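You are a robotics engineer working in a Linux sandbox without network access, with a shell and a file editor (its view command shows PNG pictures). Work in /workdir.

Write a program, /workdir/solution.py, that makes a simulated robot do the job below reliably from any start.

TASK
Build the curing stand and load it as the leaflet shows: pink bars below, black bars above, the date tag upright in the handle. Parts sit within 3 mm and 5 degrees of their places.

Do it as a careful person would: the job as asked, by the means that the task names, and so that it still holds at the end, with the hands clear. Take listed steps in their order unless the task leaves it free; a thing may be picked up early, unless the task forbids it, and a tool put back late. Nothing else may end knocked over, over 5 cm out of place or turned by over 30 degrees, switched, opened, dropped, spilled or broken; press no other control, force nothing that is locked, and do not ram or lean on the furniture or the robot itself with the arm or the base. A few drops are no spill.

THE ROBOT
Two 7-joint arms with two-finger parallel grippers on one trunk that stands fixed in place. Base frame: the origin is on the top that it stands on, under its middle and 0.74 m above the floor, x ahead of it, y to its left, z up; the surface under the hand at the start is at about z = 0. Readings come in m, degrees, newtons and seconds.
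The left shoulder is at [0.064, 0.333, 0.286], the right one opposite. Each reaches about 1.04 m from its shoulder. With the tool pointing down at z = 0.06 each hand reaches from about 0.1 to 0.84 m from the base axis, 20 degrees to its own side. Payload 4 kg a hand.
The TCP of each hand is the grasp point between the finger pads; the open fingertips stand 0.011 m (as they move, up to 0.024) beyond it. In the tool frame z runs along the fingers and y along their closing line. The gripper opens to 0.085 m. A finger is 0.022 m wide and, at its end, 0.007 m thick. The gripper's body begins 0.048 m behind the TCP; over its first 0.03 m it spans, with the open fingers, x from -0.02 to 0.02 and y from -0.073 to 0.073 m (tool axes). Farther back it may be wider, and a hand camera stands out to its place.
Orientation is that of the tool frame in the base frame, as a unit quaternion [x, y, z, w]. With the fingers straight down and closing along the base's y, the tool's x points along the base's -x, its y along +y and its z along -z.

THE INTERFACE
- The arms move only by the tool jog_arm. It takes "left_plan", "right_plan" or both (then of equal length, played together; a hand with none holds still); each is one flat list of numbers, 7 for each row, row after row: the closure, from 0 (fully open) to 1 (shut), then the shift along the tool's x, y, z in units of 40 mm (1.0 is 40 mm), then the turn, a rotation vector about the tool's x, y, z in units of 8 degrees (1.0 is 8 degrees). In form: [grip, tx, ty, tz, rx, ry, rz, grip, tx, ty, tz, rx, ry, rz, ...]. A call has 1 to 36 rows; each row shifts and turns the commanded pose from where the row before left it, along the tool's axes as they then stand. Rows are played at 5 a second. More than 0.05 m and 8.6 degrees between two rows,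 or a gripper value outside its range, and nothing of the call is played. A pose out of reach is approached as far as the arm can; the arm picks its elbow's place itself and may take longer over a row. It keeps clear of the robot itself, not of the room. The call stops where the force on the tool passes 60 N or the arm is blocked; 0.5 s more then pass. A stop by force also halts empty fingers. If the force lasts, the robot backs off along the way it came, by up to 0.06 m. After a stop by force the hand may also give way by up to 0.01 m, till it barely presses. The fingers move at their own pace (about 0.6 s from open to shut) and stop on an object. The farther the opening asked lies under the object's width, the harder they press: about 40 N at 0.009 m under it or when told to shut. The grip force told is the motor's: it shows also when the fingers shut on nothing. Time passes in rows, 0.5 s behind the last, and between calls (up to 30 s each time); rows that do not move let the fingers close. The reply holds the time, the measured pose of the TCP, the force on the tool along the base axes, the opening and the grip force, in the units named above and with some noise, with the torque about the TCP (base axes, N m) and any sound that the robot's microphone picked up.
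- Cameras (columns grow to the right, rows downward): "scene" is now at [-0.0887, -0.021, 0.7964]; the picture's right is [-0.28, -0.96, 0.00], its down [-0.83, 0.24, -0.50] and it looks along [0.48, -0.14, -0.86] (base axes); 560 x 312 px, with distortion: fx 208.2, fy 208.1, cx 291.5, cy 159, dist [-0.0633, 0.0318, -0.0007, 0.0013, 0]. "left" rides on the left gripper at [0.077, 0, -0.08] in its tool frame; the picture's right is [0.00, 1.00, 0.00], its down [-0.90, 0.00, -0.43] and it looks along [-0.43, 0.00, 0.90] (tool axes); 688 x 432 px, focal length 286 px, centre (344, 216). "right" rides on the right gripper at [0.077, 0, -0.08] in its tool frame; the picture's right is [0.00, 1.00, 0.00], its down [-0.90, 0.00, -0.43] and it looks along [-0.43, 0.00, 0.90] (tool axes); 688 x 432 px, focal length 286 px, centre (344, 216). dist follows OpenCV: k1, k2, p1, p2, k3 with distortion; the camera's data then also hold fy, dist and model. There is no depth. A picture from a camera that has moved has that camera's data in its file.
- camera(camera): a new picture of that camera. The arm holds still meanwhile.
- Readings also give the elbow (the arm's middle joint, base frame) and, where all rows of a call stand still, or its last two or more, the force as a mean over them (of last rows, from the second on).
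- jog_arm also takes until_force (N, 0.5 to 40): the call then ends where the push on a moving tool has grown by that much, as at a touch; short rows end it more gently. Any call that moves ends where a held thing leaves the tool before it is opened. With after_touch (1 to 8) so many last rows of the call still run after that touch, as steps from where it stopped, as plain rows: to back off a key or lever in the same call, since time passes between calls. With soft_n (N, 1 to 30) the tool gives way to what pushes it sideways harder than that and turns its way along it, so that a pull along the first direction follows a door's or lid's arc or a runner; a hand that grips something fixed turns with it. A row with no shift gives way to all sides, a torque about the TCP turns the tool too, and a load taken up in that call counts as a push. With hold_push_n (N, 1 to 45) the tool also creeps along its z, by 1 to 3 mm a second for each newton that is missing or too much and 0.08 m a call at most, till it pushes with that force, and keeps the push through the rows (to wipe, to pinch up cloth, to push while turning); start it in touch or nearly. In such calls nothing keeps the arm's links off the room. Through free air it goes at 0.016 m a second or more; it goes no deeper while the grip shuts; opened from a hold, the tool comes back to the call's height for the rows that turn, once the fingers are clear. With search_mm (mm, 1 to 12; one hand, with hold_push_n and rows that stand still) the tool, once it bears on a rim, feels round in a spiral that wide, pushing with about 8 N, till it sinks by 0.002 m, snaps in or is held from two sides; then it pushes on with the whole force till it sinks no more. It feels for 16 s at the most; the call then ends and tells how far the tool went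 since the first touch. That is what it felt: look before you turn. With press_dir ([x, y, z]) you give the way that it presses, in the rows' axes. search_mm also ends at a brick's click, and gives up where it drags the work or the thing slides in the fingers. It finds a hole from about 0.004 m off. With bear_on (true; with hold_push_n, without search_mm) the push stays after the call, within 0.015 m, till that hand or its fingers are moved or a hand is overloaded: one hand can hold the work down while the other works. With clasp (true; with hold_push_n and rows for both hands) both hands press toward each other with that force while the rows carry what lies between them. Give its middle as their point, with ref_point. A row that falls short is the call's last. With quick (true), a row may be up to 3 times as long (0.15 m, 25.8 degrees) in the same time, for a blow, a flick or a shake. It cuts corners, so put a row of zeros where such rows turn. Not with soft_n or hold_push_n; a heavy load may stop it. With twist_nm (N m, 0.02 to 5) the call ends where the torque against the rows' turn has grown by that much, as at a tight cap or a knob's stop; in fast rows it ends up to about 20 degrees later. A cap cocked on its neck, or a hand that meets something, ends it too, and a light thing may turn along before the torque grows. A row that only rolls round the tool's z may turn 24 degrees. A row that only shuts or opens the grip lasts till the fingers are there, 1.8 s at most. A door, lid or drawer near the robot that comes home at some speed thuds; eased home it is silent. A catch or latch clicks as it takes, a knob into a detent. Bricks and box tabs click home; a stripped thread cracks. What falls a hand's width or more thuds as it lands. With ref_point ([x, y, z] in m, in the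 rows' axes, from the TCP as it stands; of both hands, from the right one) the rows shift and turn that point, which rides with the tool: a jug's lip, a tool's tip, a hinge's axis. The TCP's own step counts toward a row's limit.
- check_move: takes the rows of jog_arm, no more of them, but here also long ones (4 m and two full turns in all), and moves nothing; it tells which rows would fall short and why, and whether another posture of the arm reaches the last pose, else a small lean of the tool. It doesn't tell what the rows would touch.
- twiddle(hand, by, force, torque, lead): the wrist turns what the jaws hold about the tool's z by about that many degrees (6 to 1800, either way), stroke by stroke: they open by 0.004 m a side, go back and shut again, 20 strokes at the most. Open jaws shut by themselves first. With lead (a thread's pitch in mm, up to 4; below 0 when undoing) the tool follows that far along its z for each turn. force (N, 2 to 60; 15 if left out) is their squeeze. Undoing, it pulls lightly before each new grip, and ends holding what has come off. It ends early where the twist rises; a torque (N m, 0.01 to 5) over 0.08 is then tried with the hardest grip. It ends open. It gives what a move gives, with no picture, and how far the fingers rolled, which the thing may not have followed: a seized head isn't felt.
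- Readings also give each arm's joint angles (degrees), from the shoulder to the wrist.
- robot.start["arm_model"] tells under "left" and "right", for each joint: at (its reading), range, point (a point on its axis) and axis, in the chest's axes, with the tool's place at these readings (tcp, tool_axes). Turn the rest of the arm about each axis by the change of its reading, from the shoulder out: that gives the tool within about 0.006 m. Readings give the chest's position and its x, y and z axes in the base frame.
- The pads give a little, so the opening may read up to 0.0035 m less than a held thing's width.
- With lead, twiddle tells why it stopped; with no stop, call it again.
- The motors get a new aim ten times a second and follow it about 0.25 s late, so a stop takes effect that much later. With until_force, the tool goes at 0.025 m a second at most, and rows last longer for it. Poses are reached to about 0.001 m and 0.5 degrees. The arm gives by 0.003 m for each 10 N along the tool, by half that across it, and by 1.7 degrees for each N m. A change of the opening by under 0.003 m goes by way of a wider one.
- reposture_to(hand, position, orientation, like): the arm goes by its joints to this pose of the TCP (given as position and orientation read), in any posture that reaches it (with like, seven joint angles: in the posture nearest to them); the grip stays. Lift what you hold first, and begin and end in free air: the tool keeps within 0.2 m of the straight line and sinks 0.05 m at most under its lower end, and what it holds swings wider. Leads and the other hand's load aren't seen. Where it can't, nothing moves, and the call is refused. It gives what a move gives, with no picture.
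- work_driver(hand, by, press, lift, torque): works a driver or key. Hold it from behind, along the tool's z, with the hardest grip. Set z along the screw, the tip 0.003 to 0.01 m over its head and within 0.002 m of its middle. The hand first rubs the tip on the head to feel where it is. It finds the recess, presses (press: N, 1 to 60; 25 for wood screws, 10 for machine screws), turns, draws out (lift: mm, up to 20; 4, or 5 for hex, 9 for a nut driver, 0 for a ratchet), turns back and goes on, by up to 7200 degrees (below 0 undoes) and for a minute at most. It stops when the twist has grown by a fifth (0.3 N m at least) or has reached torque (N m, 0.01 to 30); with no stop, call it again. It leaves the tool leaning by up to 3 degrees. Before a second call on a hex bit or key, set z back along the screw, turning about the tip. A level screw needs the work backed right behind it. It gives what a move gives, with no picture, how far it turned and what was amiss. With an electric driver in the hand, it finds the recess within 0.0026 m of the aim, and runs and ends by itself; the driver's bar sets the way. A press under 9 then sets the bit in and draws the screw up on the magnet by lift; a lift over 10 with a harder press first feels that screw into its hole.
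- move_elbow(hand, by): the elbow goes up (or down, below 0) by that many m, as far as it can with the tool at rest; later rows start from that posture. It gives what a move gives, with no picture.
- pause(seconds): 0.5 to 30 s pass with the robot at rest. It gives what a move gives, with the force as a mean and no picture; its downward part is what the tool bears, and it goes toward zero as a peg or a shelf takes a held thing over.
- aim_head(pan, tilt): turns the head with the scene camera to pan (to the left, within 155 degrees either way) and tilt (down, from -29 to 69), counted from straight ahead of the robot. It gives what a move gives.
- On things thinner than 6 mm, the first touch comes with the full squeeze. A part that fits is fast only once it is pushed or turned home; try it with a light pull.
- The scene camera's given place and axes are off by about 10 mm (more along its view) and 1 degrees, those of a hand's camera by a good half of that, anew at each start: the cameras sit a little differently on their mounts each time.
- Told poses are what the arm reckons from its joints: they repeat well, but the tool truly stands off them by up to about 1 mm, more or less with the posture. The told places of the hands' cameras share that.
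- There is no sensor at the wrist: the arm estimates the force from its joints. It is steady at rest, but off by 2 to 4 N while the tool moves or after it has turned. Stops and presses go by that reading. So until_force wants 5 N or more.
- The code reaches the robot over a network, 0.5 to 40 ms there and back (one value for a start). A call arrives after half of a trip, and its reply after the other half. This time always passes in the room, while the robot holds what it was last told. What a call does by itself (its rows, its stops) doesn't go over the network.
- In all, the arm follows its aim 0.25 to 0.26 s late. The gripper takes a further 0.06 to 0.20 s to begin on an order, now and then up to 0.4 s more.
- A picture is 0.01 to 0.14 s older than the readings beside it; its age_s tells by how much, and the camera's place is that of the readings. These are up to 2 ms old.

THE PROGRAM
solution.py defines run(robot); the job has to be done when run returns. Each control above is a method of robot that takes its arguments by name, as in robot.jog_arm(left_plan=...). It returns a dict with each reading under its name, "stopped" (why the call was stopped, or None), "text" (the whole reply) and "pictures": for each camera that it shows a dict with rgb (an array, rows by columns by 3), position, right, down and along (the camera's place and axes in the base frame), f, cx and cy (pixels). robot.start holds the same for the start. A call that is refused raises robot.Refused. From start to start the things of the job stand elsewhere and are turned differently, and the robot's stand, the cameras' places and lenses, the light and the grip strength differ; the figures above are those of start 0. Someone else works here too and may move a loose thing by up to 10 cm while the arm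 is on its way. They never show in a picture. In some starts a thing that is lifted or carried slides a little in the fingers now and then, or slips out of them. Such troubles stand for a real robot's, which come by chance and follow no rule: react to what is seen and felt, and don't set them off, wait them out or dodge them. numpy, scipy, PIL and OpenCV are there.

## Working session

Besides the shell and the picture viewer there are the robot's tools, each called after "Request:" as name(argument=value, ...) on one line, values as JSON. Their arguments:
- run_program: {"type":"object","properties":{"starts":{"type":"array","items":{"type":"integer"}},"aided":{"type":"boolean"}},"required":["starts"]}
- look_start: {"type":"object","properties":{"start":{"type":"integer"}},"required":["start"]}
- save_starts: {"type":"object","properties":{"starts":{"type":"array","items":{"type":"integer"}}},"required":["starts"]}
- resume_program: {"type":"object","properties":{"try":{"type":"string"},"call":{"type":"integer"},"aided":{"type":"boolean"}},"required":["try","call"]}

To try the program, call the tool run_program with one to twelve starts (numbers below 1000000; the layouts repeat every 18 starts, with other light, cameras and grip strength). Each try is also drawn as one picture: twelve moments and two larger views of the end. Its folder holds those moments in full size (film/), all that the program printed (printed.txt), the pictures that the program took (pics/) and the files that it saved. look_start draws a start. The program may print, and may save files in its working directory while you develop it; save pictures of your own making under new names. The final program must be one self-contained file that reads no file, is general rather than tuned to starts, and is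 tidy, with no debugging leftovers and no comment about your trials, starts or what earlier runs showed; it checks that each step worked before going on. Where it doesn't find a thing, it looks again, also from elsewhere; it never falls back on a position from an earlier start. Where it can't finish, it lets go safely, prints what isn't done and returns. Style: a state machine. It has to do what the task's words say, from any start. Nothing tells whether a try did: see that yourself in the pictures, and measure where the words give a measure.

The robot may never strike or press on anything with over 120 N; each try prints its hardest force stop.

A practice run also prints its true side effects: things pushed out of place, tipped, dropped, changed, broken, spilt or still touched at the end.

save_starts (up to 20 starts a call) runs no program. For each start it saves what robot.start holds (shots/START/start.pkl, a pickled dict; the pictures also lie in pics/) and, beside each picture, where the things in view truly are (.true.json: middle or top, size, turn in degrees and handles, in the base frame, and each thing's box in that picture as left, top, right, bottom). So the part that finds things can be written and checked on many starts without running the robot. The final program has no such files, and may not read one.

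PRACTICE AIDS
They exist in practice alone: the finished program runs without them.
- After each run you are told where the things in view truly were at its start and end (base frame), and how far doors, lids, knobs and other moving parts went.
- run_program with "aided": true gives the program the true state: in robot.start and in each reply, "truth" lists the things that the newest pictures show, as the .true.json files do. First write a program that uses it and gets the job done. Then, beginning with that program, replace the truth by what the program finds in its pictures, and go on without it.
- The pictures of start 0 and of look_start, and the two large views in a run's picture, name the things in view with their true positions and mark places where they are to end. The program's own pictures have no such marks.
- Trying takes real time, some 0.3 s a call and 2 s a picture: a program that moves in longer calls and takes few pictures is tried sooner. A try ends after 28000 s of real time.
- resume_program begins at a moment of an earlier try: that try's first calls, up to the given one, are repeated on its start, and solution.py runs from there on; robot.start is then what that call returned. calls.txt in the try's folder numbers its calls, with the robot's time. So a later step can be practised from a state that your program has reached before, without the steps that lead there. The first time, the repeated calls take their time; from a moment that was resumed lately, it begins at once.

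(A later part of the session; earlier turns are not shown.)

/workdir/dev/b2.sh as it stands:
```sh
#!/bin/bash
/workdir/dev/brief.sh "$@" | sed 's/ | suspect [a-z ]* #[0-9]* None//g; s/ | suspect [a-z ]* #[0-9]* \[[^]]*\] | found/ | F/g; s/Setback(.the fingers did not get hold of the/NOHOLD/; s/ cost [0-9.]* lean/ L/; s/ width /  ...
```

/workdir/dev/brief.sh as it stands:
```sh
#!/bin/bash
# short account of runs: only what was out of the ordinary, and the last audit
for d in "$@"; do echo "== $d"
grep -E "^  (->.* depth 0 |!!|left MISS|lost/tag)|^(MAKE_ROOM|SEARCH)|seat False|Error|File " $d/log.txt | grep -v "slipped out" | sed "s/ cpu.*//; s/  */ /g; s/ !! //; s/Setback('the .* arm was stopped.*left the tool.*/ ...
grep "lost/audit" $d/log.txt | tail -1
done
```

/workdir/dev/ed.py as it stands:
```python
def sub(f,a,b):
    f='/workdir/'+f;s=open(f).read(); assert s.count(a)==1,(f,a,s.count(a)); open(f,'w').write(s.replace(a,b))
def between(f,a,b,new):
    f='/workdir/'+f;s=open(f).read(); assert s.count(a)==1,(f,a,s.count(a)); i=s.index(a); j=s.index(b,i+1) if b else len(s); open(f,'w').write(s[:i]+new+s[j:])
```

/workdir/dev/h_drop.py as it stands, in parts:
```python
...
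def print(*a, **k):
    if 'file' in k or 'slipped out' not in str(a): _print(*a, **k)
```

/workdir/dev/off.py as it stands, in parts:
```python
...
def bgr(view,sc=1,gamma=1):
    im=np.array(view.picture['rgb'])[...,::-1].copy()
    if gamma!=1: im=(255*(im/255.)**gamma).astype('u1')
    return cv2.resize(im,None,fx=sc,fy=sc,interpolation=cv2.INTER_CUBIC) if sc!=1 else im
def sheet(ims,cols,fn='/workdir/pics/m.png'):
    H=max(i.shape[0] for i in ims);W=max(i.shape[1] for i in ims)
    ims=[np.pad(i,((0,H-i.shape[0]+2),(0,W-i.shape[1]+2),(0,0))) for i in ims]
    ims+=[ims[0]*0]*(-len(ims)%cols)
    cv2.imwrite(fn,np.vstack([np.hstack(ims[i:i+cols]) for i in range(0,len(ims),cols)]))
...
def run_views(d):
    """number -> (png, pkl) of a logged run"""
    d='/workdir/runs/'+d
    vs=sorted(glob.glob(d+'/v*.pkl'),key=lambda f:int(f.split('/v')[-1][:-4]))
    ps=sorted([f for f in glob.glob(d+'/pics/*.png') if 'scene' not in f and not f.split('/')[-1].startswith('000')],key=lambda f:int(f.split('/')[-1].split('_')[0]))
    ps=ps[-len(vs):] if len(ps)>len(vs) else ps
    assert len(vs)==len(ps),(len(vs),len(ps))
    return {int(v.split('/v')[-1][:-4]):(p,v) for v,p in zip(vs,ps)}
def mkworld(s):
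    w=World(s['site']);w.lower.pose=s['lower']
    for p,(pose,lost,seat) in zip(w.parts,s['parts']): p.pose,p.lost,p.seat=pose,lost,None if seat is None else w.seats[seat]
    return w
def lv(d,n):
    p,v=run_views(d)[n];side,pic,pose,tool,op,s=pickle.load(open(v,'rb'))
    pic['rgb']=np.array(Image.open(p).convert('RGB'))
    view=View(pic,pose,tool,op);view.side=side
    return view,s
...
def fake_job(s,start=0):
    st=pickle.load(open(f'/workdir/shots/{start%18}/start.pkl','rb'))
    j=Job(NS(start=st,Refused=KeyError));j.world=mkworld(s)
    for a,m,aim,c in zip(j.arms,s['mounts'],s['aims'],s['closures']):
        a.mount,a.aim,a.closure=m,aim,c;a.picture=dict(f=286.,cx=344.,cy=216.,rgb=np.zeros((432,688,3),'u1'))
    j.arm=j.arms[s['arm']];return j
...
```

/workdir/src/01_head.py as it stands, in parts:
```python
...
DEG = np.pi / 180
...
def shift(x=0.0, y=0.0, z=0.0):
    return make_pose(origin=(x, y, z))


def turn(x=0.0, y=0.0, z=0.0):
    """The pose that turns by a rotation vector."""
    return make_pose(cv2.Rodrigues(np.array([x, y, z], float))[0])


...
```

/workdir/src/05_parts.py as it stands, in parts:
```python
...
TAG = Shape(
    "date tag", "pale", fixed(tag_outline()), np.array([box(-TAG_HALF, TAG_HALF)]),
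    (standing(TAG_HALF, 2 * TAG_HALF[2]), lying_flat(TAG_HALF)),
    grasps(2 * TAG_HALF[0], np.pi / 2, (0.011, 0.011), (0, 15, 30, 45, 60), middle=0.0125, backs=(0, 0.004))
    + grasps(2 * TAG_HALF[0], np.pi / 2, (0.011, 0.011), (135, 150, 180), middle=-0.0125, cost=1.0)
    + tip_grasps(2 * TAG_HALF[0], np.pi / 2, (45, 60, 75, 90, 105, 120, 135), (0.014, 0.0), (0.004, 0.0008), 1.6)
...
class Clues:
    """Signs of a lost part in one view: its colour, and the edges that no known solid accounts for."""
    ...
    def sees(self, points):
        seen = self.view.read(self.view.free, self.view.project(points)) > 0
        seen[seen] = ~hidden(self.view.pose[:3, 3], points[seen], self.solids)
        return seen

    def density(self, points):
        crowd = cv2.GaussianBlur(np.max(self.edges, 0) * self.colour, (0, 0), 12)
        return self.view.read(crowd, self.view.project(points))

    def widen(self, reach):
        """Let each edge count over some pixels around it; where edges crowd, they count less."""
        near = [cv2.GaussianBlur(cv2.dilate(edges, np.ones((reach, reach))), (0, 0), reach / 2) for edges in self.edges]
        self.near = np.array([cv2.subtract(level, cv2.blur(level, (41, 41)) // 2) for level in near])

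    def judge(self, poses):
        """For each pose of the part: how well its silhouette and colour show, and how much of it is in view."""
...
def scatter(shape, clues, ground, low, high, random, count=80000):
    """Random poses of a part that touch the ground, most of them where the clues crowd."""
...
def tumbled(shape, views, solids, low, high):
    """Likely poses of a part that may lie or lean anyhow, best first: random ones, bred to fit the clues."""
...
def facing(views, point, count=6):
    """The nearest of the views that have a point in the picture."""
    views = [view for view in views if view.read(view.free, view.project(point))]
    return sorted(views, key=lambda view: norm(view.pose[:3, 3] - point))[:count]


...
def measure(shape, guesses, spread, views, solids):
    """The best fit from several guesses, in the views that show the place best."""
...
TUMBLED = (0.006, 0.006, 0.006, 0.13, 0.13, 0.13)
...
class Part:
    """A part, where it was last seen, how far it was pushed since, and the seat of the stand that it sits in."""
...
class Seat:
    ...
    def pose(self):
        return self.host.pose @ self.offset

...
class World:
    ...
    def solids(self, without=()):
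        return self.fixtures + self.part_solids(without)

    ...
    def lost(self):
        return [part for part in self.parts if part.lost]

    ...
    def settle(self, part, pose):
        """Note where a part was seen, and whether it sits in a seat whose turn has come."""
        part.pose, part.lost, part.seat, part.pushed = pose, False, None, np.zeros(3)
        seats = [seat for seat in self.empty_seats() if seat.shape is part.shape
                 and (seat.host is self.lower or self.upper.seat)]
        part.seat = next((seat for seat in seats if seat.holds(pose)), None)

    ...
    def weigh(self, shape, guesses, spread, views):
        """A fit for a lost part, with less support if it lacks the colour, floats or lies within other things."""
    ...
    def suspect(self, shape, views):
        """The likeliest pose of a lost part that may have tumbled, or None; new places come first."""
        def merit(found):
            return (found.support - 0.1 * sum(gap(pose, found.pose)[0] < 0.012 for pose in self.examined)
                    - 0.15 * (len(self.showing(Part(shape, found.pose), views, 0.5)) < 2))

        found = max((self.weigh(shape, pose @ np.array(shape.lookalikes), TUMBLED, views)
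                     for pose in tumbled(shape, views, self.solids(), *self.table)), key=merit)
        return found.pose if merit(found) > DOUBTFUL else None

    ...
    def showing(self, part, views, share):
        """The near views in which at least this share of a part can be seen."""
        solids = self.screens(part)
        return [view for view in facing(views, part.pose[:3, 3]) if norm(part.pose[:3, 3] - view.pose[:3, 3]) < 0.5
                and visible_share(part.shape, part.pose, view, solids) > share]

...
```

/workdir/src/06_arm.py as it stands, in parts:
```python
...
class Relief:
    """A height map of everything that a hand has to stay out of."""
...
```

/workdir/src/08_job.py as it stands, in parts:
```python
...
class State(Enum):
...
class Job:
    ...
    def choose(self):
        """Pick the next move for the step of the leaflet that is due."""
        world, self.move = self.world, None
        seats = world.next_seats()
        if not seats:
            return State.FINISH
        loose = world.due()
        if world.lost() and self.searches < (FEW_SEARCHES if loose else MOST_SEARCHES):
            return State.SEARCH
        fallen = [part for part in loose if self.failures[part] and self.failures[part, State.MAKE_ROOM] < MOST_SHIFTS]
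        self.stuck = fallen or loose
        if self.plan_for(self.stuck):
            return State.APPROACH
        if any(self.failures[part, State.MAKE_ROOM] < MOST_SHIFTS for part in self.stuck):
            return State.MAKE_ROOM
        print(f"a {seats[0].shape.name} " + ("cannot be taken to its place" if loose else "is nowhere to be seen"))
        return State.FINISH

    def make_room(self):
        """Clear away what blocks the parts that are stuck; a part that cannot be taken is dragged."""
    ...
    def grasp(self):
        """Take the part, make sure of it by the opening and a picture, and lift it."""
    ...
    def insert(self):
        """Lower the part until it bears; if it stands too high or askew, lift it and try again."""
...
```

Request:
run_program(starts=[100,101,102,103,104,105,106,107], aided=true)

```text
start 100: the program ran to its end; ended at 1388 s after 673 calls; force stops 0; side effects: none; picture: runs/040_start100/film.png
truly, at the start (base frame, m): upper deck middle [0.13, 0.059, 0.032], turned 87.0 degrees; post middle [0.272, 0.235, 0.077], turned -90.0 degrees; post middle [0.272, 0.3, 0.077], turned -90.0 degrees; post middle [0.272, -0.195, 0.077], turned -90.0 degrees; post middle [0.272, -0.26, 0.077], turned -90.0 degrees; rose soap middle [0.529, 0.427, 0.042], turned 118.0 degrees; rose soap middle [0.255, -0.09, 0.051], turned -34.0 degrees; rose soap middle [0.444, 0.304, 0.051], turned -115.0 degrees; rose soap middle [0.401, -0.374, 0.051], turned 117.0 degrees; charcoal soap middle [0.524, -0.286, 0.014], turned -135.0 degrees; charcoal soap middle [0.281, 0.074, 0.051], turned -99.0 degrees; charcoal soap middle [0.018, -0.158, 0.042], turned 25.0 degrees; charcoal soap middle [0.27, 0.413,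 0.051], turned -52.0 degrees; date tag middle [0.2, -0.227, 0.036], turned -90.0 degrees; leaflet middle [0.582, 0.02, 0.133], turned -90.0 degrees; lower deck middle [0.392, 0.02, 0.021], turned -90.0 degrees
truly, at the end (base frame, m): upper deck middle [0.393, 0.021, 0.159], turned 90.0 degrees; post middle [0.349, 0.155, 0.083], turned -120.0 degrees; post middle [0.435, -0.114, 0.083], turned 164.0 degrees; post middle [0.349, -0.115, 0.083], turned -90.0 degrees; rose soap middle [0.392, 0.115, 0.069], turned 180.0 degrees; rose soap middle [0.393, -0.025, 0.069], turned 0.0 degrees; rose soap middle [0.393, -0.075, 0.069], turned 0.0 degrees; rose soap middle [0.393, 0.065, 0.069], turned 0.0 degrees; charcoal soap middle [0.394, 0.065, 0.181], turned -180.0 degrees; charcoal soap middle [0.392, -0.025, 0.181], turned 180.0 degrees; charcoal soap middle [0.394, 0.116, 0.181], turned 180.0 degrees; charcoal soap middle [0.391, -0.074, 0.181], turned 180.0 degrees; date tag middle [0.389, 0.007, 0.201], turned 180.0 degrees; washcloth middle [0.256, -0.854, 0.02], its own corners [[0.263, -0.857, 0.003], [0.31, -0.958, 0.003], [0.157, -0.831, 0.003], [0.3, -0.712, 0.004]], 32% lying open; slat middle [0.097, -0.765, 0.009], turned -92.0 degrees
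a date tag is nowhere to be seen
not in place: 1 x date tag

start 101: the program ran to its end; ended at 1593 s after 816 calls; force stops 0; side effects: none; picture: runs/040_start101/film.png
truly, at the start (base frame, m): upper deck middle [0.211, 0.07, 0.035], turned 68.0 degrees; post middle [0.322, 0.285, 0.077], turned -90.0 degrees; post middle [0.322, 0.35, 0.077], turned -90.0 degrees; post middle [0.322, -0.145, 0.077], turned -90.0 degrees; post middle [0.322, -0.21, 0.077], turned -90.0 degrees; rose soap middle [0.285, 0.311, 0.051], turned 90.0 degrees; rose soap middle [0.292, -0.33, 0.051], turned 175.0 degrees; rose soap middle [0.504, 0.328, 0.051], turned 87.0 degrees; rose soap middle [0.266, -0.259, 0.051], turned 77.0 degrees; charcoal soap middle [0.445, -0.405, 0.019], turned 43.0 degrees; charcoal soap middle [0.291, 0.425, 0.051], turned -148.0 degrees; charcoal soap middle [0.581, -0.252, 0.014], turned 88.0 degrees; charcoal soap middle [0.23, 0.34, 0.051], turned -79.0 degrees; date tag middle [0.25, -0.177, 0.036], turned -90.0 degrees; lower deck middle [0.442, 0.07, 0.021], turned -90.0 degrees; leaflet middle [0.632, 0.07, 0.133], turned -90.0 degrees
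truly, at the end (base frame, m): upper deck middle [0.443, 0.07, 0.159], turned -90.0 degrees; post middle [0.4, 0.206, 0.083], turned -41.0 degrees; post middle [0.486, 0.205, 0.083], turned -30.0 degrees; post middle [0.399, -0.065, 0.083], turned 178.0 degrees; rose soap middle [0.443, 0.166, 0.069], turned 0.0 degrees; rose soap middle [0.442, -0.024, 0.069], turned 179.0 degrees; rose soap middle [0.443, 0.116, 0.069], turned 179.0 degrees; rose soap middle [0.442, 0.025, 0.069], turned 180.0 degrees; charcoal soap middle [0.443, 0.025, 0.181], turned 0.0 degrees; charcoal soap middle [0.442, -0.025, 0.181], turned 0.0 degrees; charcoal soap middle [0.444, 0.165, 0.181], turned 179.0 degrees; charcoal soap middle [0.443, 0.115, 0.181], turned 0.0 degrees; date tag middle [0.442, 0.07, 0.196], turned 0.0 degrees; washcloth middle [0.306, -0.803, 0.02], its own corners [[0.313, -0.807, 0.003], [0.36, -0.908, 0.003], [0.207, -0.781, 0.003], [0.35, -0.662, 0.004]], 32% lying open; slat middle [0.147, -0.715, 0.009], turned -92.0 degrees
approach: the post is not where it was
approach: the post is not where it was
approach: the post is not where it was
approach: the post is not where it was
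approach: the post is not where it was
carry: the right arm was stopped: stopped in row 9 (right hand): the held thing left the tool; the commanded pose is now the measured one
carry: the right arm was stopped: stopped in row 22 (right hand): the held thing left the tool; the commanded pose is now the measured one
the stand is built and loaded

start 102: the program ran to its end; ended at 1328 s after 614 calls; force stops 0; side effects: none; picture: runs/040_start102/film.png
truly, at the start (base frame, m): upper deck middle [0.254, -0.003, 0.035], turned 87.0 degrees; post middle [0.322, 0.185, 0.077], turned -90.0 degrees; post middle [0.322, 0.25, 0.077], turned -90.0 degrees; post middle [0.322, -0.245, 0.077], turned -90.0 degrees; post middle [0.322, -0.31, 0.077], turned -90.0 degrees; rose soap middle [0.234, 0.239, 0.051], turned -37.0 degrees; rose soap middle [0.437, -0.235, 0.051], turned 0.0 degrees; rose soap middle [0.419, 0.204, 0.051], turned 169.0 degrees; rose soap middle [0.307, -0.392, 0.051], turned -151.0 degrees; charcoal soap middle [0.395, -0.404, 0.051], turned -94.0 degrees; charcoal soap middle [0.361, 0.29, 0.051], turned 178.0 degrees; charcoal soap middle [0.61, -0.393, 0.042], turned -91.0 degrees; charcoal soap middle [0.401, 0.364, 0.051], turned 79.0 degrees; date tag middle [0.25, -0.277, 0.036], turned -90.0 degrees; leaflet middle [0.632, -0.03, 0.133], turned -90.0 degrees; lower deck middle [0.442, -0.03, 0.021], turned -90.0 degrees
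truly, at the end (base frame, m): upper deck middle [0.29, -0.005, 0.035], turned 89.0 degrees; post middle [0.485, 0.105, 0.083], turned 30.0 degrees; post middle [0.399, 0.105, 0.083], turned 82.0 degrees; post middle [0.485, -0.165, 0.083], turned 120.0 degrees; post middle [0.399, -0.165, 0.083], turned 133.0 degrees; rose soap middle [0.443, -0.074, 0.069], turned 0.0 degrees; rose soap middle [0.443, 0.014, 0.069], turned 0.0 degrees; rose soap middle [0.442, 0.065, 0.069], turned 180.0 degrees; rose soap middle [0.443, -0.125, 0.069], turned -180.0 degrees; charcoal soap middle [0.395, -0.404, 0.051], turned -94.0 degrees; charcoal soap middle [0.361, 0.29, 0.051], turned 178.0 degrees; charcoal soap middle [0.61, -0.393, 0.042], turned -91.0 degrees; charcoal soap middle [0.401, 0.364, 0.051], turned 79.0 degrees; date tag middle [0.247, -0.277, 0.035], turned -90.0 degrees; slat middle [0.147, -0.815, 0.009], turned -92.0 degrees; washcloth middle [0.306, -0.903, 0.02], its own corners [[0.314, -0.907, 0.003], [0.36, -1.008, 0.003], [0.207, -0.881, 0.003], [0.35, -0.762, 0.004]], 32% lying open
align: the pink bar has slid too far in the fingers
grasp: the fingers did not get hold of the post
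a upper deck is nowhere to be seen
not in place: 1 x upper deck, 4 x black bar, 1 x date tag

start 103: the program ran to its end; ended at 963 s after 529 calls; force stops 0; side effects: none; picture: runs/040_start103/film.png
truly, at the start (base frame, m): upper deck middle [0.232, 0.02, 0.035], turned -90.0 degrees; post middle [0.272, 0.235, 0.077], turned -90.0 degrees; post middle [0.272, 0.3, 0.077], turned -90.0 degrees; post middle [0.272, -0.195, 0.077], turned -90.0 degrees; post middle [0.272, -0.26, 0.077], turned -90.0 degrees; rose soap middle [0.351, 0.288, 0.051], turned -52.0 degrees; rose soap middle [0.121, -0.031, 0.042], turned -38.0 degrees; rose soap middle [0.538, 0.413, 0.042], turned -167.0 degrees; rose soap middle [0.377, -0.183, 0.051], turned -60.0 degrees; charcoal soap middle [0.545, -0.406, 0.014], turned 86.0 degrees; charcoal soap middle [0.267, 0.383, 0.051], turned 175.0 degrees; charcoal soap middle [0.285, -0.349, 0.051], turned -29.0 degrees; charcoal soap middle [0.423, 0.37, 0.051], turned 179.0 degrees; date tag middle [0.199, -0.227, 0.036], turned -90.0 degrees; leaflet middle [0.583, 0.039, 0.133], turned -91.0 degrees; lower deck middle [0.392, 0.02, 0.021], turned -90.0 degrees
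truly, at the end (base frame, m): upper deck middle [0.392, 0.021, 0.159], turned -90.0 degrees; post middle [0.435, -0.115, 0.083], turned -120.0 degrees; post middle [0.349, 0.155, 0.083], turned 105.0 degrees; post middle [0.435, 0.155, 0.083], turned 90.0 degrees; post middle [0.349, -0.115, 0.083], turned -90.0 degrees; rose soap middle [0.391, -0.075, 0.069], turned -180.0 degrees; rose soap middle [0.392, 0.115, 0.069], turned 0.0 degrees; rose soap middle [0.393, -0.025, 0.069], turned -180.0 degrees; rose soap middle [0.391, 0.065, 0.069], turned 0.0 degrees; charcoal soap middle [0.393, 0.066, 0.181], turned -180.0 degrees; charcoal soap middle [0.392, -0.074, 0.181], turned 0.0 degrees; charcoal soap middle [0.394, 0.116, 0.181], turned 180.0 degrees; charcoal soap middle [0.393, -0.024, 0.181], turned -180.0 degrees; date tag middle [0.392, 0.02, 0.196], turned -180.0 degrees; washcloth middle [0.256, -0.854, 0.02], its own corners [[0.263, -0.857, 0.003], [0.31, -0.958, 0.003], [0.157, -0.831, 0.003], [0.3, -0.712, 0.004]], 32% lying open; slat middle [0.097, -0.765, 0.009], turned -92.0 degrees
align: the post has slid too far in the fingers
align: the post has slid too far in the fingers
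reroute: had to put the post down
the stand is built and loaded

start 104: the program ran to its end; ended at 949 s after 541 calls; force stops 0; side effects: none; picture: runs/040_start104/film.png
truly, at the start (base frame, m): upper deck middle [0.282, 0.02, 0.035], turned -90.0 degrees; post middle [0.322, 0.235, 0.077], turned -90.0 degrees; post middle [0.322, 0.3, 0.077], turned -90.0 degrees; post middle [0.322, -0.195, 0.077], turned -90.0 degrees; post middle [0.322, -0.26, 0.077], turned -90.0 degrees; rose soap middle [0.513, 0.267, 0.051], turned 171.0 degrees; rose soap middle [0.488, -0.447, 0.042], turned -88.0 degrees; rose soap middle [0.502, 0.516, 0.042], turned 148.0 degrees; rose soap middle [0.134, -0.117, 0.042], turned 48.0 degrees; charcoal soap middle [0.404, -0.251, 0.051], turned -24.0 degrees; charcoal soap middle [0.256, 0.37, 0.051], turned 80.0 degrees; charcoal soap middle [0.494, -0.3, 0.051], turned -90.0 degrees; charcoal soap middle [0.39, 0.413, 0.051], turned -152.0 degrees; date tag middle [0.25, -0.227, 0.036], turned -90.0 degrees; lower deck middle [0.442, 0.02, 0.021], turned -90.0 degrees; leaflet middle [0.632, 0.02, 0.133], turned -90.0 degrees
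truly, at the end (base frame, m): upper deck middle [0.442, 0.02, 0.159], turned -90.0 degrees; post middle [0.485, 0.155, 0.083], turned 30.0 degrees; post middle [0.399, 0.155, 0.083], turned 180.0 degrees; post middle [0.399, -0.115, 0.083], turned -104.0 degrees; post middle [0.485, -0.115, 0.083], turned -29.0 degrees; rose soap middle [0.442, -0.075, 0.069], turned 0.0 degrees; rose soap middle [0.442, -0.025, 0.069], turned 0.0 degrees; rose soap middle [0.442, 0.065, 0.069], turned -180.0 degrees; rose soap middle [0.442, 0.115, 0.069], turned 0.0 degrees; charcoal soap middle [0.443, 0.065, 0.181], turned 0.0 degrees; charcoal soap middle [0.443, -0.025, 0.181], turned 180.0 degrees; charcoal soap middle [0.443, -0.075, 0.181], turned 0.0 degrees; charcoal soap middle [0.443, 0.115, 0.181], turned 180.0 degrees; date tag middle [0.442, 0.02, 0.196], turned 180.0 degrees; washcloth middle [0.306, -0.853, 0.02], its own corners [[0.313, -0.857, 0.003], [0.36, -0.958, 0.003], [0.207, -0.831, 0.003], [0.35, -0.712, 0.004]], 32% lying open; slat middle [0.147, -0.765, 0.009], turned -92.0 degrees
align: the black bar has slid too far in the fingers
the stand is built and loaded

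start 105: the program ran to its end; ended at 1000 s after 548 calls; force stops 0; side effects: none; picture: runs/040_start105/film.png
truly, at the start (base frame, m): upper deck middle [0.236, 0.015, 0.035], turned 88.0 degrees; post middle [0.322, 0.285, 0.077], turned -90.0 degrees; post middle [0.322, 0.35, 0.077], turned -90.0 degrees; post middle [0.322, -0.145, 0.077], turned -90.0 degrees; post middle [0.322, -0.21, 0.077], turned -90.0 degrees; rose soap middle [0.559, 0.585, 0.042], turned 104.0 degrees; rose soap middle [0.539, -0.239, 0.042], turned 86.0 degrees; rose soap middle [0.476, 0.268, 0.051], turned 167.0 degrees; rose soap middle [0.105, -0.199, 0.042], turned 131.0 degrees; charcoal soap middle [0.427, -0.216, 0.051], turned 127.0 degrees; charcoal soap middle [0.227, 0.327, 0.051], turned -123.0 degrees; charcoal soap middle [0.361, -0.346, 0.051], turned 115.0 degrees; charcoal soap middle [0.358, 0.468, 0.051], turned -99.0 degrees; date tag middle [0.249, -0.177, 0.036], turned -90.0 degrees; lower deck middle [0.442, 0.07, 0.021], turned -90.0 degrees; curing stand board middle [0.367, 0.07, 0.014], turned -90.0 degrees
truly, at the end (base frame, m): upper deck middle [0.443, 0.07, 0.159], turned -90.0 degrees; post middle [0.485, 0.205, 0.083], turned 105.0 degrees; post middle [0.399, 0.205, 0.083], turned 43.0 degrees; post middle [0.485, -0.065, 0.083], turned 60.0 degrees; post middle [0.399, -0.065, 0.083], turned -60.0 degrees; rose soap middle [0.443, 0.025, 0.069], turned 0.0 degrees; rose soap middle [0.442, -0.024, 0.069], turned 180.0 degrees; rose soap middle [0.443, 0.115, 0.069], turned 180.0 degrees; rose soap middle [0.441, 0.166, 0.069], turned 0.0 degrees; charcoal soap middle [0.443, -0.025, 0.181], turned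 -180.0 degrees; charcoal soap middle [0.443, 0.115, 0.181], turned 180.0 degrees; charcoal soap middle [0.444, 0.025, 0.181], turned -180.0 degrees; charcoal soap middle [0.443, 0.165, 0.181], turned 0.0 degrees; date tag middle [0.443, 0.07, 0.196], turned -180.0 degrees; washcloth middle [0.306, -0.804, 0.02], its own corners [[0.313, -0.807, 0.003], [0.36, -0.908, 0.003], [0.207, -0.781, 0.003], [0.35, -0.662, 0.004]], 32% lying open; slat middle [0.147, -0.715, 0.009], turned -92.0 degrees
the stand is built and loaded

start 106: the program ran to its end; ended at 986 s after 548 calls; force stops 0; side effects: none; picture: runs/040_start106/film.png
truly, at the start (base frame, m): upper deck middle [0.306, 0.003, 0.035], turned 88.0 degrees; post middle [0.322, 0.235, 0.077], turned -90.0 degrees; post middle [0.322, 0.3, 0.077], turned -90.0 degrees; post middle [0.322, -0.195, 0.077], turned -90.0 degrees; post middle [0.322, -0.26, 0.077], turned -90.0 degrees; rose soap middle [0.282, 0.37, 0.051], turned 1.0 degrees; rose soap middle [0.372, -0.468, 0.042], turned -132.0 degrees; rose soap middle [0.445, 0.326, 0.051], turned -132.0 degrees; rose soap middle [0.304, -0.322, 0.051], turned 27.0 degrees; charcoal soap middle [0.47, -0.29, 0.051], turned -155.0 degrees; charcoal soap middle [0.334, 0.527, 0.042], turned 113.0 degrees; charcoal soap middle [0.585, -0.348, 0.014], turned -72.0 degrees; charcoal soap middle [0.58, 0.351, 0.014], turned 80.0 degrees; date tag middle [0.25, -0.227, 0.036], turned -90.0 degrees; lower deck middle [0.442, 0.02, 0.021], turned -90.0 degrees; leaflet middle [0.632, 0.02, 0.133], turned -90.0 degrees
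truly, at the end (base frame, m): upper deck middle [0.443, 0.02, 0.159], turned -90.0 degrees; post middle [0.485, 0.155, 0.083], turned 30.0 degrees; post middle [0.399, 0.155, 0.083], turned -45.0 degrees; post middle [0.485, -0.115, 0.083], turned -90.0 degrees; post middle [0.399, -0.115, 0.083], turned 150.0 degrees; rose soap middle [0.442, 0.114, 0.069], turned 0.0 degrees; rose soap middle [0.442, -0.024, 0.069], turned 0.0 degrees; rose soap middle [0.443, 0.065, 0.069], turned -180.0 degrees; rose soap middle [0.442, -0.074, 0.069], turned 0.0 degrees; charcoal soap middle [0.443, -0.076, 0.181], turned -180.0 degrees; charcoal soap middle [0.444, 0.115, 0.181], turned -180.0 degrees; charcoal soap middle [0.444, 0.065, 0.181], turned 0.0 degrees; charcoal soap middle [0.444, -0.026, 0.181], turned 0.0 degrees; date tag middle [0.443, 0.02, 0.196], turned -180.0 degrees; washcloth middle [0.306, -0.853, 0.02], its own corners [[0.313, -0.857, 0.003], [0.36, -0.958, 0.003], [0.207, -0.831, 0.003], [0.35, -0.712, 0.004]], 32% lying open; slat middle [0.147, -0.765, 0.009], turned -92.0 degrees
approach: the post is not where it was
the stand is built and loaded

start 107: the program ran to its end; ended at 1243 s after 700 calls; force stops 0; side effects: cs bar3 was dropped, not set down; cs bar4 was dropped, not set down; cs bar6 was dropped, not set down; picture: runs/040_start107/film.png
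truly, at the start (base frame, m): upper deck middle [0.21, 0.082, 0.035], turned 139.0 degrees; post middle [0.322, 0.285, 0.077], turned -90.0 degrees; post middle [0.322, 0.35, 0.077], turned -90.0 degrees; post middle [0.322, -0.145, 0.077], turned -90.0 degrees; post middle [0.322, -0.21, 0.077], turned -90.0 degrees; rose soap middle [0.279, 0.447, 0.051], turned 92.0 degrees; rose soap middle [0.23, -0.12, 0.051], turned -6.0 degrees; rose soap middle [0.38, 0.377, 0.051], turned -111.0 degrees; rose soap middle [0.342, -0.285, 0.051], turned -166.0 degrees; charcoal soap middle [0.453, -0.321, 0.051], turned -150.0 degrees; charcoal soap middle [0.572, 0.389, 0.014], turned 55.0 degrees; charcoal soap middle [0.09, -0.149, 0.042], turned 101.0 degrees; charcoal soap middle [0.425, 0.49, 0.051], turned 102.0 degrees; date tag middle [0.25, -0.177, 0.036], turned -90.0 degrees; lower deck middle [0.442, 0.07, 0.021], turned -90.0 degrees; leaflet middle [0.632, 0.072, 0.133], turned -90.0 degrees
truly, at the end (base frame, m): upper deck middle [0.442, 0.071, 0.159], turned 90.0 degrees; post middle [0.485, 0.205, 0.083], turned 179.0 degrees; post middle [0.399, 0.205, 0.083], turned -180.0 degrees; post middle [0.485, -0.065, 0.083], turned -60.0 degrees; post middle [0.399, -0.065, 0.083], turned 150.0 degrees; rose soap middle [0.442, 0.024, 0.069], turned 0.0 degrees; rose soap middle [0.442, -0.025, 0.069], turned 180.0 degrees; rose soap middle [0.442, 0.115, 0.069], turned -180.0 degrees; rose soap middle [0.442, 0.165, 0.069], turned -180.0 degrees; charcoal soap middle [0.442, -0.025, 0.181], turned 0.0 degrees; charcoal soap middle [0.442, 0.116, 0.181], turned 0.0 degrees; charcoal soap middle [0.443, 0.025, 0.181], turned -180.0 degrees; charcoal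 soap middle [0.444, 0.165, 0.181], turned 179.0 degrees; date tag middle [0.442, 0.071, 0.196], turned 0.0 degrees; washcloth middle [0.306, -0.803, 0.02], its own corners [[0.313, -0.807, 0.003], [0.36, -0.908, 0.003], [0.207, -0.781, 0.003], [0.35, -0.662, 0.004]], 32% lying open; slat middle [0.147, -0.715, 0.009], turned -92.0 degrees
align: the black bar has slid too far in the fingers
the stand is built and loaded
```

```bash
cd /workdir; dev/b2.sh runs/040_start100 runs/040_start102 runs/040_start107 runs/040_start101
```

```text
== runs/040_start100
DROP post at [436 156 265] #148 | S#150 | F post 0.55 [428 153 42] u[-0.1 0.99 -0 ]
DROP black bar at [208 -76 188] #311 | S#313 | found black bar 0.62 [88 -176 13] u[-0.01 1 0 ]
 -> black bar 10 left L 105 w75 from [88 -175 13] to [392 299 23 ]
 -> black bar 10 right L 45 w75 from [392 298 22] to [232 -60 50 ]
 -> black bar 13 right L 75 w75 from [523 -286 14] to [392 -240 23 ]
DROP black bar at [400 -251 135] #454 | S#456 | found black bar 0.63 [421 -247 22] u[0.03 1 0.01]
 -> black bar 13 right L 45 w75 from [421 -247 22] to [232 59 50 ]
DROP date tag at [394 20 278] #525 | S#527 | suspect date tag #533 [515 -11 63] | S#539 | suspect date tag #548 [516 -130 68] | S#555 | S#564 | suspect date tag #570 [499 -107 73] | S#578 | suspect date tag #586 [510 -30 60] | S#5
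  lost/audit bl1.0/1.0 bl1.1/0.8 bl1.1/0.3 bl0.9/0.3
== runs/040_start102
DROP pink bar at [310 -16 188] #76 | S#78 | F pink bar 0.84 [367 56 42] u[-0.14 0.92 0.36]
 -> pink bar 9 right L 60 w75 from [367 55 42] to [522 -508 41 ]
DROP pink bar at [413 -242 188] #145 | S#147 | found pink bar 0.88 [462 -263 23] u[-0 1 0.01]
 -> pink bar 3 right L 90 w75 from [461 -262 23 ] to [441 -288 23 ]
 -> pink bar 3 left L 45 w75 from [441 -289 23] to [461 -288 50 ]
Setback('the pink bar has slid too far in the fingers')
DROP post at [324 186 231] #315 | S#317 | suspect post #324 [325 195 72] | S#330 | suspect post #339 [325 195 84] | S#345 | F post 0.52 [325 195 85] u[0 0 1]
held post True #373 [1.2 0.1 -6.8 -0.2 0.9 0 ]
DROP post at [339 -243 219] #420 | S#422 | F post 0.63 [316 -263 36] u[0.98 0.2 0 ]
held post False #443 [0 0 0 0 0 0]
NOHOLD post') | S#446 | found post 0.67 [316 -262 36] u[1 0 0] |  left MISS
DROP upper deck at [444 -30 240] #505 | S#507 | S#514 | S#523 | S#534 | S#542 | S#551 | S#561 | S#568 | S#577 | S#587 | S#594 | S#602
  lost/audit po0.8/0.2 pi1.1/0.6 po1.0/0.4 pi1.6/0.2 po0.4/0.8 pi1.1/0.3 po1.2/0.5 pi0.7/0.9
== runs/040_start107
DROP pink bar at [274 -89 186] #53 | S#55 | found pink bar 0.77 [253 -106 50] u[0 0 1]
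DROP pink bar at [433 165 183] #142 | S#144 | found pink bar 0.58 [442 80 47] u[0.02 1 0.02] | F pink bar 0.64 [440 145 63] u[-0.08 -0.85 0.51]
 -> pink bar 6 left L 45 w75 from [439 145 63] to [441 330 50 ]
 -> pink bar 3 left L 105 w75 from [442 80 46 ] to [441 330 23 ]
 -> pink bar 3 left L 60 w75 from [441 330 23] to [441 330 50 ]
DROP black bar at [440 -25 273] #415 | S#417 | S#423 | found black bar 0.66 [450 -152 23] u[0.01 1 0 ]
 -> black bar 4 right L 60 w75 from [450 -152 22] to [462 -229 50 ]
DROP black bar at [256 2 195] #511 | S#513 | found black bar 0.75 [149 -121 13] u[0.01 1 0.02]
 -> black bar 7 left L 75 w75 from [148 -120 12] to [421 430 50 ]
 -> black bar 13 left L 105 w75 from [572 389 13 ] to [441 330 23 ]
 -> black bar 13 left L 75 w75 from [441 330 22] to [461 410 50 ]
Setback('the black bar has slid too far in the fingers')
 lost/tag top 0.2
  lost/audit da0.7/2.0 bl1.8/0.7 bl1.2/1.0 bl1.3/0.6 bl0.6/0.7
== runs/040_start101
DROP pink bar at [397 -234 184] #50 | S#52 | found pink bar 0.84 [348 -285 51] u[0 0 1]
DROP pink bar at [377 216 192] #92 | S#94 | found pink bar 0.78 [410 284 23] u[0.02 1 0 ]
 -> pink bar 3 left L 45 w75 from [410 283 23] to [302 -29 50 ]
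DROP upper deck at [404 78 241] #314 | S#316 | found upper deck 0.80 [323 101 35] u[-0.21 -0 0.98] | suspect post #324 [347 176 74] | S#330 | F post 0.72 [396 361 18] u[-0.4 0.91 0 ]
MAKE_ROOM (#345)
 -> upper deck 0 right L 15 w14 from [323 101 34] to [141 90 12 ]
Setback('the post is not where it was') | S#372 | found post 0.72 [396 361 18] u[-0.4 0.91 0 ]
Setback('the post is not where it was') | S#383 | found post 0.71 [396 361 18] u[-0.4 0.91 0 ]
Setback('the post is not where it was') | S#394 | found post 0.72 [396 361 18] u[-0.4 0.91 0 ]
Setback('the post is not where it was') | S#405 | found post 0.71 [396 361 18] u[-0.4 0.91 0 ]
Setback('the post is not where it was') | S#416 | found post 0.72 [396 361 18] u[-0.4 0.91 0 ]
 seat False lost False
SLIP | S#500 | found upper deck 0.84 [142 92 13] u[-0 0 1]
 -> black bar 7 right L 45 w75 from [445 -405 17] to [281 130 50 ]
DROP black bar at [386 -254 165] #596 | S#598 | found black bar 0.66 [407 -318 25] u[0 1 0]
 -> black bar 7 right L 45 w75 from [407 -318 24] to [281 130 50 ]
SLIP | S#616 | found black bar 0.71 [283 129 51] u[-0 -0 1]
 -> black bar 10 right L 90 w75 from [581 -251 14] to [442 -189 23 ]
 -> black bar 10 right L 45 w75 from [442 -189 23 ] to [281 130 50 ]
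DROP date tag at [442 70 278] #732 | S#734 | suspect date tag #741 [564 32 65] | S#748 | suspect date tag #756 [565 -57 67] | S#763 | F date tag 0.71 [430 68 208] u[-0 -0 -1]
MAKE_ROOM (#782)
 -> date tag 1 left L 150 w50 from [429 67 208] to [281 130 31 ]
 lost/tag top -0.4
  lost/audit da0.8/0.9 bl1.6/1.7 bl0.8/0.5 bl1.4/0.8 bl0.9/1.3
```

```bash
cd /workdir/dev && cat > t_x.py <<'E'
from off import *
ims=[]
for d,lo,hi,c in (('040_start100',527,548,(.389,.007,.2)),('040_start102',507,534,(.29,-.005,.03))):
    R=run_views(d);ns=[n for n in R if lo<n<hi];print(ns)
    k=0
    for n in ns:
        v,s=lv(d,n)
        if facing([v],np.array(c)) and k<4:
            k+=1;im=bgr(v,1,0.8);cv2.putText(im,str(n),(4,18),0,0.6,(0,255,255));ims.append(cv2.resize(im,None,fx=.62,fy=.62,interpolation=cv2.INTER_AREA))
    ims+=[ims[0]*0]*(4-k)
sheet(ims,4)
E
python t_x.py
```

```text
[529, 531, 533, 535, 537, 539, 542, 544, 546]
[509, 511, 514, 517, 519, 521, 523, 528, 530, 532]
```

View /workdir/pics/m.png

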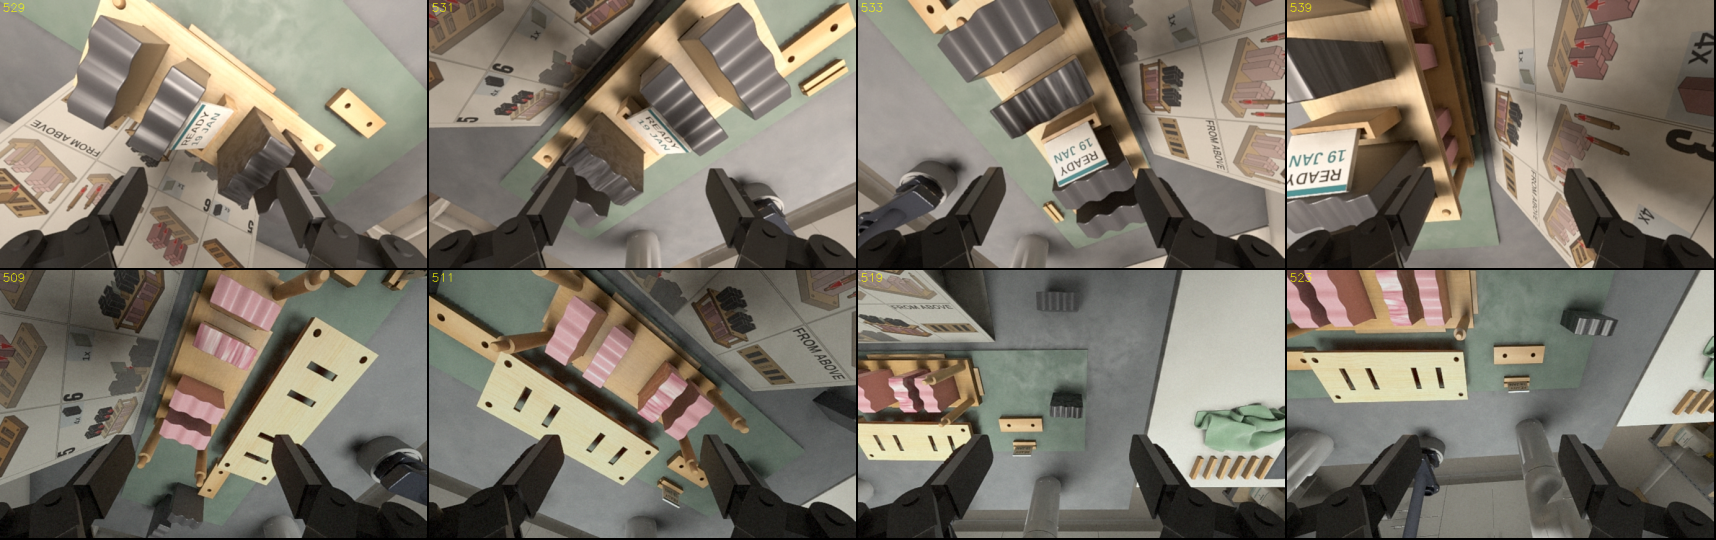

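```bash
cd /workdir/dev && cat > t_x.py <<'E'
from off import *
d='040_start100'
V=[lv(d,n)[0] for n in (529,531,533)];s=lv(d,533)[1];w=mkworld(s)
so=w.solids()
best=max((w.weigh(TAG,[shift(.389,.007,.201)@turn(x=a*DEG)],TUMBLED,V) for a in (30,40,50)),key=lambda f:f.support)
print(best.support,best.count,best.pose)
f=measure(TAG,[shift(.389,.007,.201)@turn(x=a*DEG) for a in (30,40,50)],TUMBLED,V,so);print(f.support,f.count,f.pose)
t0=time.time()
for p in tumbled(TAG,V,so,*w.table):
    g=w.weigh(TAG,p@np.array(TAG.lookalikes),TUMBLED,V);print(np.round(1000*p[:3,3]),'%.2f'%g.support,g.count,len(w.showing(Part(TAG,g.pose),V,0.5)))
print(time.time()-t0)
C=[Clues(TAG,v,so) for v in V]
for c in C:
    c.widen(7);print(c.sees(f.pose[None,:3,3]),c.judge(f.pose[None]),c.density(f.pose[None,:3,3]))
P=scatter(TAG,C,Relief(so),*w.table,np.random.default_rng(3));dd=norm(P[:,:3,3]-f.pose[:3,3],axis=1);print([(dd<r).sum() for r in (.005,.01,.02,.04)])
E
python t_x.py
```

```text
0.6356277483464653 438 [[ 1.    0.04  0.03  0.39]
 [-0.01  0.72 -0.7   0.01]
 [-0.05  0.69  0.72  0.2 ]
 [ 0.    0.    0.    1.  ]]
0.6356277483464653 438 [[ 1.    0.04  0.03  0.39]
 [-0.01  0.72 -0.7   0.01]
 [-0.05  0.69  0.72  0.2 ]
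 [ 0.    0.    0.    1.  ]]
[ 513. -128.   76.] 0.60 168 1
[ 511. -124.   82.] 0.60 174 1
[513. -17.  64.] 0.00 179 0
[513.  -8.  70.] 0.56 322 2
[ 515. -109.   69.] 0.54 168 1
[ 516. -106.  103.] 0.44 202 1
[512. -17.  71.] 0.49 310 2
[500. -11.  65.] 0.54 259 2
[516. -11.  88.] 0.41 210 2
[498. -12.  75.] 0.00 331 2
[502. -16.  55.] 0.52 252 2
[509. -97.  88.] 0.00 221 1
3.791933298110962
[ True] (array([112.88]), array([1.])) [95.22]
[ True] (array([115.84]), array([1.])) [123.97]
[ True] (array([112.99]), array([1.])) [61.43]
[np.int64(1), np.int64(37), np.int64(228), np.int64(1422)]
```

```bash
cd /workdir && python - <<'E'
import sys; sys.path.insert(0,'dev')
from ed import *
sub('src/05_parts.py','''        found = max((self.weigh(shape, pose @ np.array(shape.lookalikes), TUMBLED, views)
                     for pose in tumbled(shape, views, self.solids(), *self.table)), key=merit)
''','''        spot = next(part.pose[:3, 3] for part in self.lost() if part.shape is shape)
        poses = [pose for corners in (self.table, (spot - 0.07, spot + 0.07))
                 for pose in tumbled(shape, views, self.solids(), *corners)]
        found = max((self.weigh(shape, pose @ np.array(shape.lookalikes), TUMBLED, views) for pose in poses), key=merit)
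''')
sub('src/05_parts.py','''        """The likeliest pose of a lost part that may have tumbled, or None; new places come first."""
''','''        """The likeliest pose of a lost part that may have tumbled, or None; new places come first.

        The whole table is searched, and more closely the place where the part was lost.
        """
''')
sub('src/08_job.py','''print(f"a {seats[0].shape.name} " + (''','''print(f"the next {seats[0].shape.name} " + (''')
E
cd dev; cat > t_x.py <<'E'
from off import *
for d,ns in (('040_start100',(529,531,533)),('040_start101',None)):
    if ns is None: ns=[n for n in run_views(d) if 734<n<=741]
    V=[lv(d,n)[0] for n in ns];s=lv(d,ns[-1])[1]
    j=fake_job(s,int(d[9:]));w=j.world;t0=time.time()
    p=w.suspect(TAG,V);print(d,ns,None if p is None else (np.round(1000*p[:3,3]),p[2,:3]),time.time()-t0)
    if p is None: continue
    w.settle(w.parts[1],p);j.searches=12;j.failures[w.parts[1]]=1
    st=j.choose()
    if st is State.MAKE_ROOM: print('make room');st=j.make_room()
    if st is State.APPROACH: m=j.move;print('   move',m.part.shape.name,m.arm.side,'%.1f lean %.0f'%(m.cost,m.grasp.lean/DEG),np.round(1000*m.seat.pose[:3,3]))
    print(st)
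E
python t_x.py; grep -A14 "CHOOSE (#383)" ../runs/040_start101/log.txt | cut -c1-170 | tail -12
```

```text
040_start100 (529, 531, 533) (array([389.,   6., 202.]), array([-0.05,  0.69,  0.72])) 8.319379568099976
   move date tag right 6.0 lean 45 [ 200. -227.   36.]
State.APPROACH
040_start101 [736, 738, 741] (array([430.,  68., 209.]), array([-0.  , -0.01,  1.  ])) 8.222352743148804
   move date tag left 0.2 lean 0 [443.  70. 197.]
State.APPROACH
   #385 761s move_elbow l rows=0 {'by': 0.2} p=[423.4 362.5 248.9] F=[-0. -1.  0.] w=85.3 g=0 J=[-26  18 -27  99   8  71  94]
      text ['left hand out of reach, approached as far as the arm can: row 1']
   #386 look left
   #387 765s jog_arm l rows=17  p=[423.6 362.1 248.4] F=[-1.  1. -3.] w=85.3 g=0 J=[-11  16  -7 100   2  71  -2]
   #388 look left
   #389 769s jog_arm l rows=17  p=[423.3 362.5 249. ] F=[1. 2. 1.] w=85.3 g=0 J=[   3   15   11  100   -3   71 -100]
   #390 look left
      fit pink bar s=0.65 n=76 d [ 0.15  0.25 -0.04 -0.24  0.07  0.09] at [442.86 166.79  69.45]
  !! found post 0.71 [396. 361.  18.] up [-0.4   0.91  0.  ]
  lost [] cpu 0.7
CHOOSE (#390)
  -> post 2 left cost 3.6 lean 45 width 18 depth 16 from [396.31 360.7   18.  ] to [ 321.57 -144.67   77.89] cpu 1.6
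```

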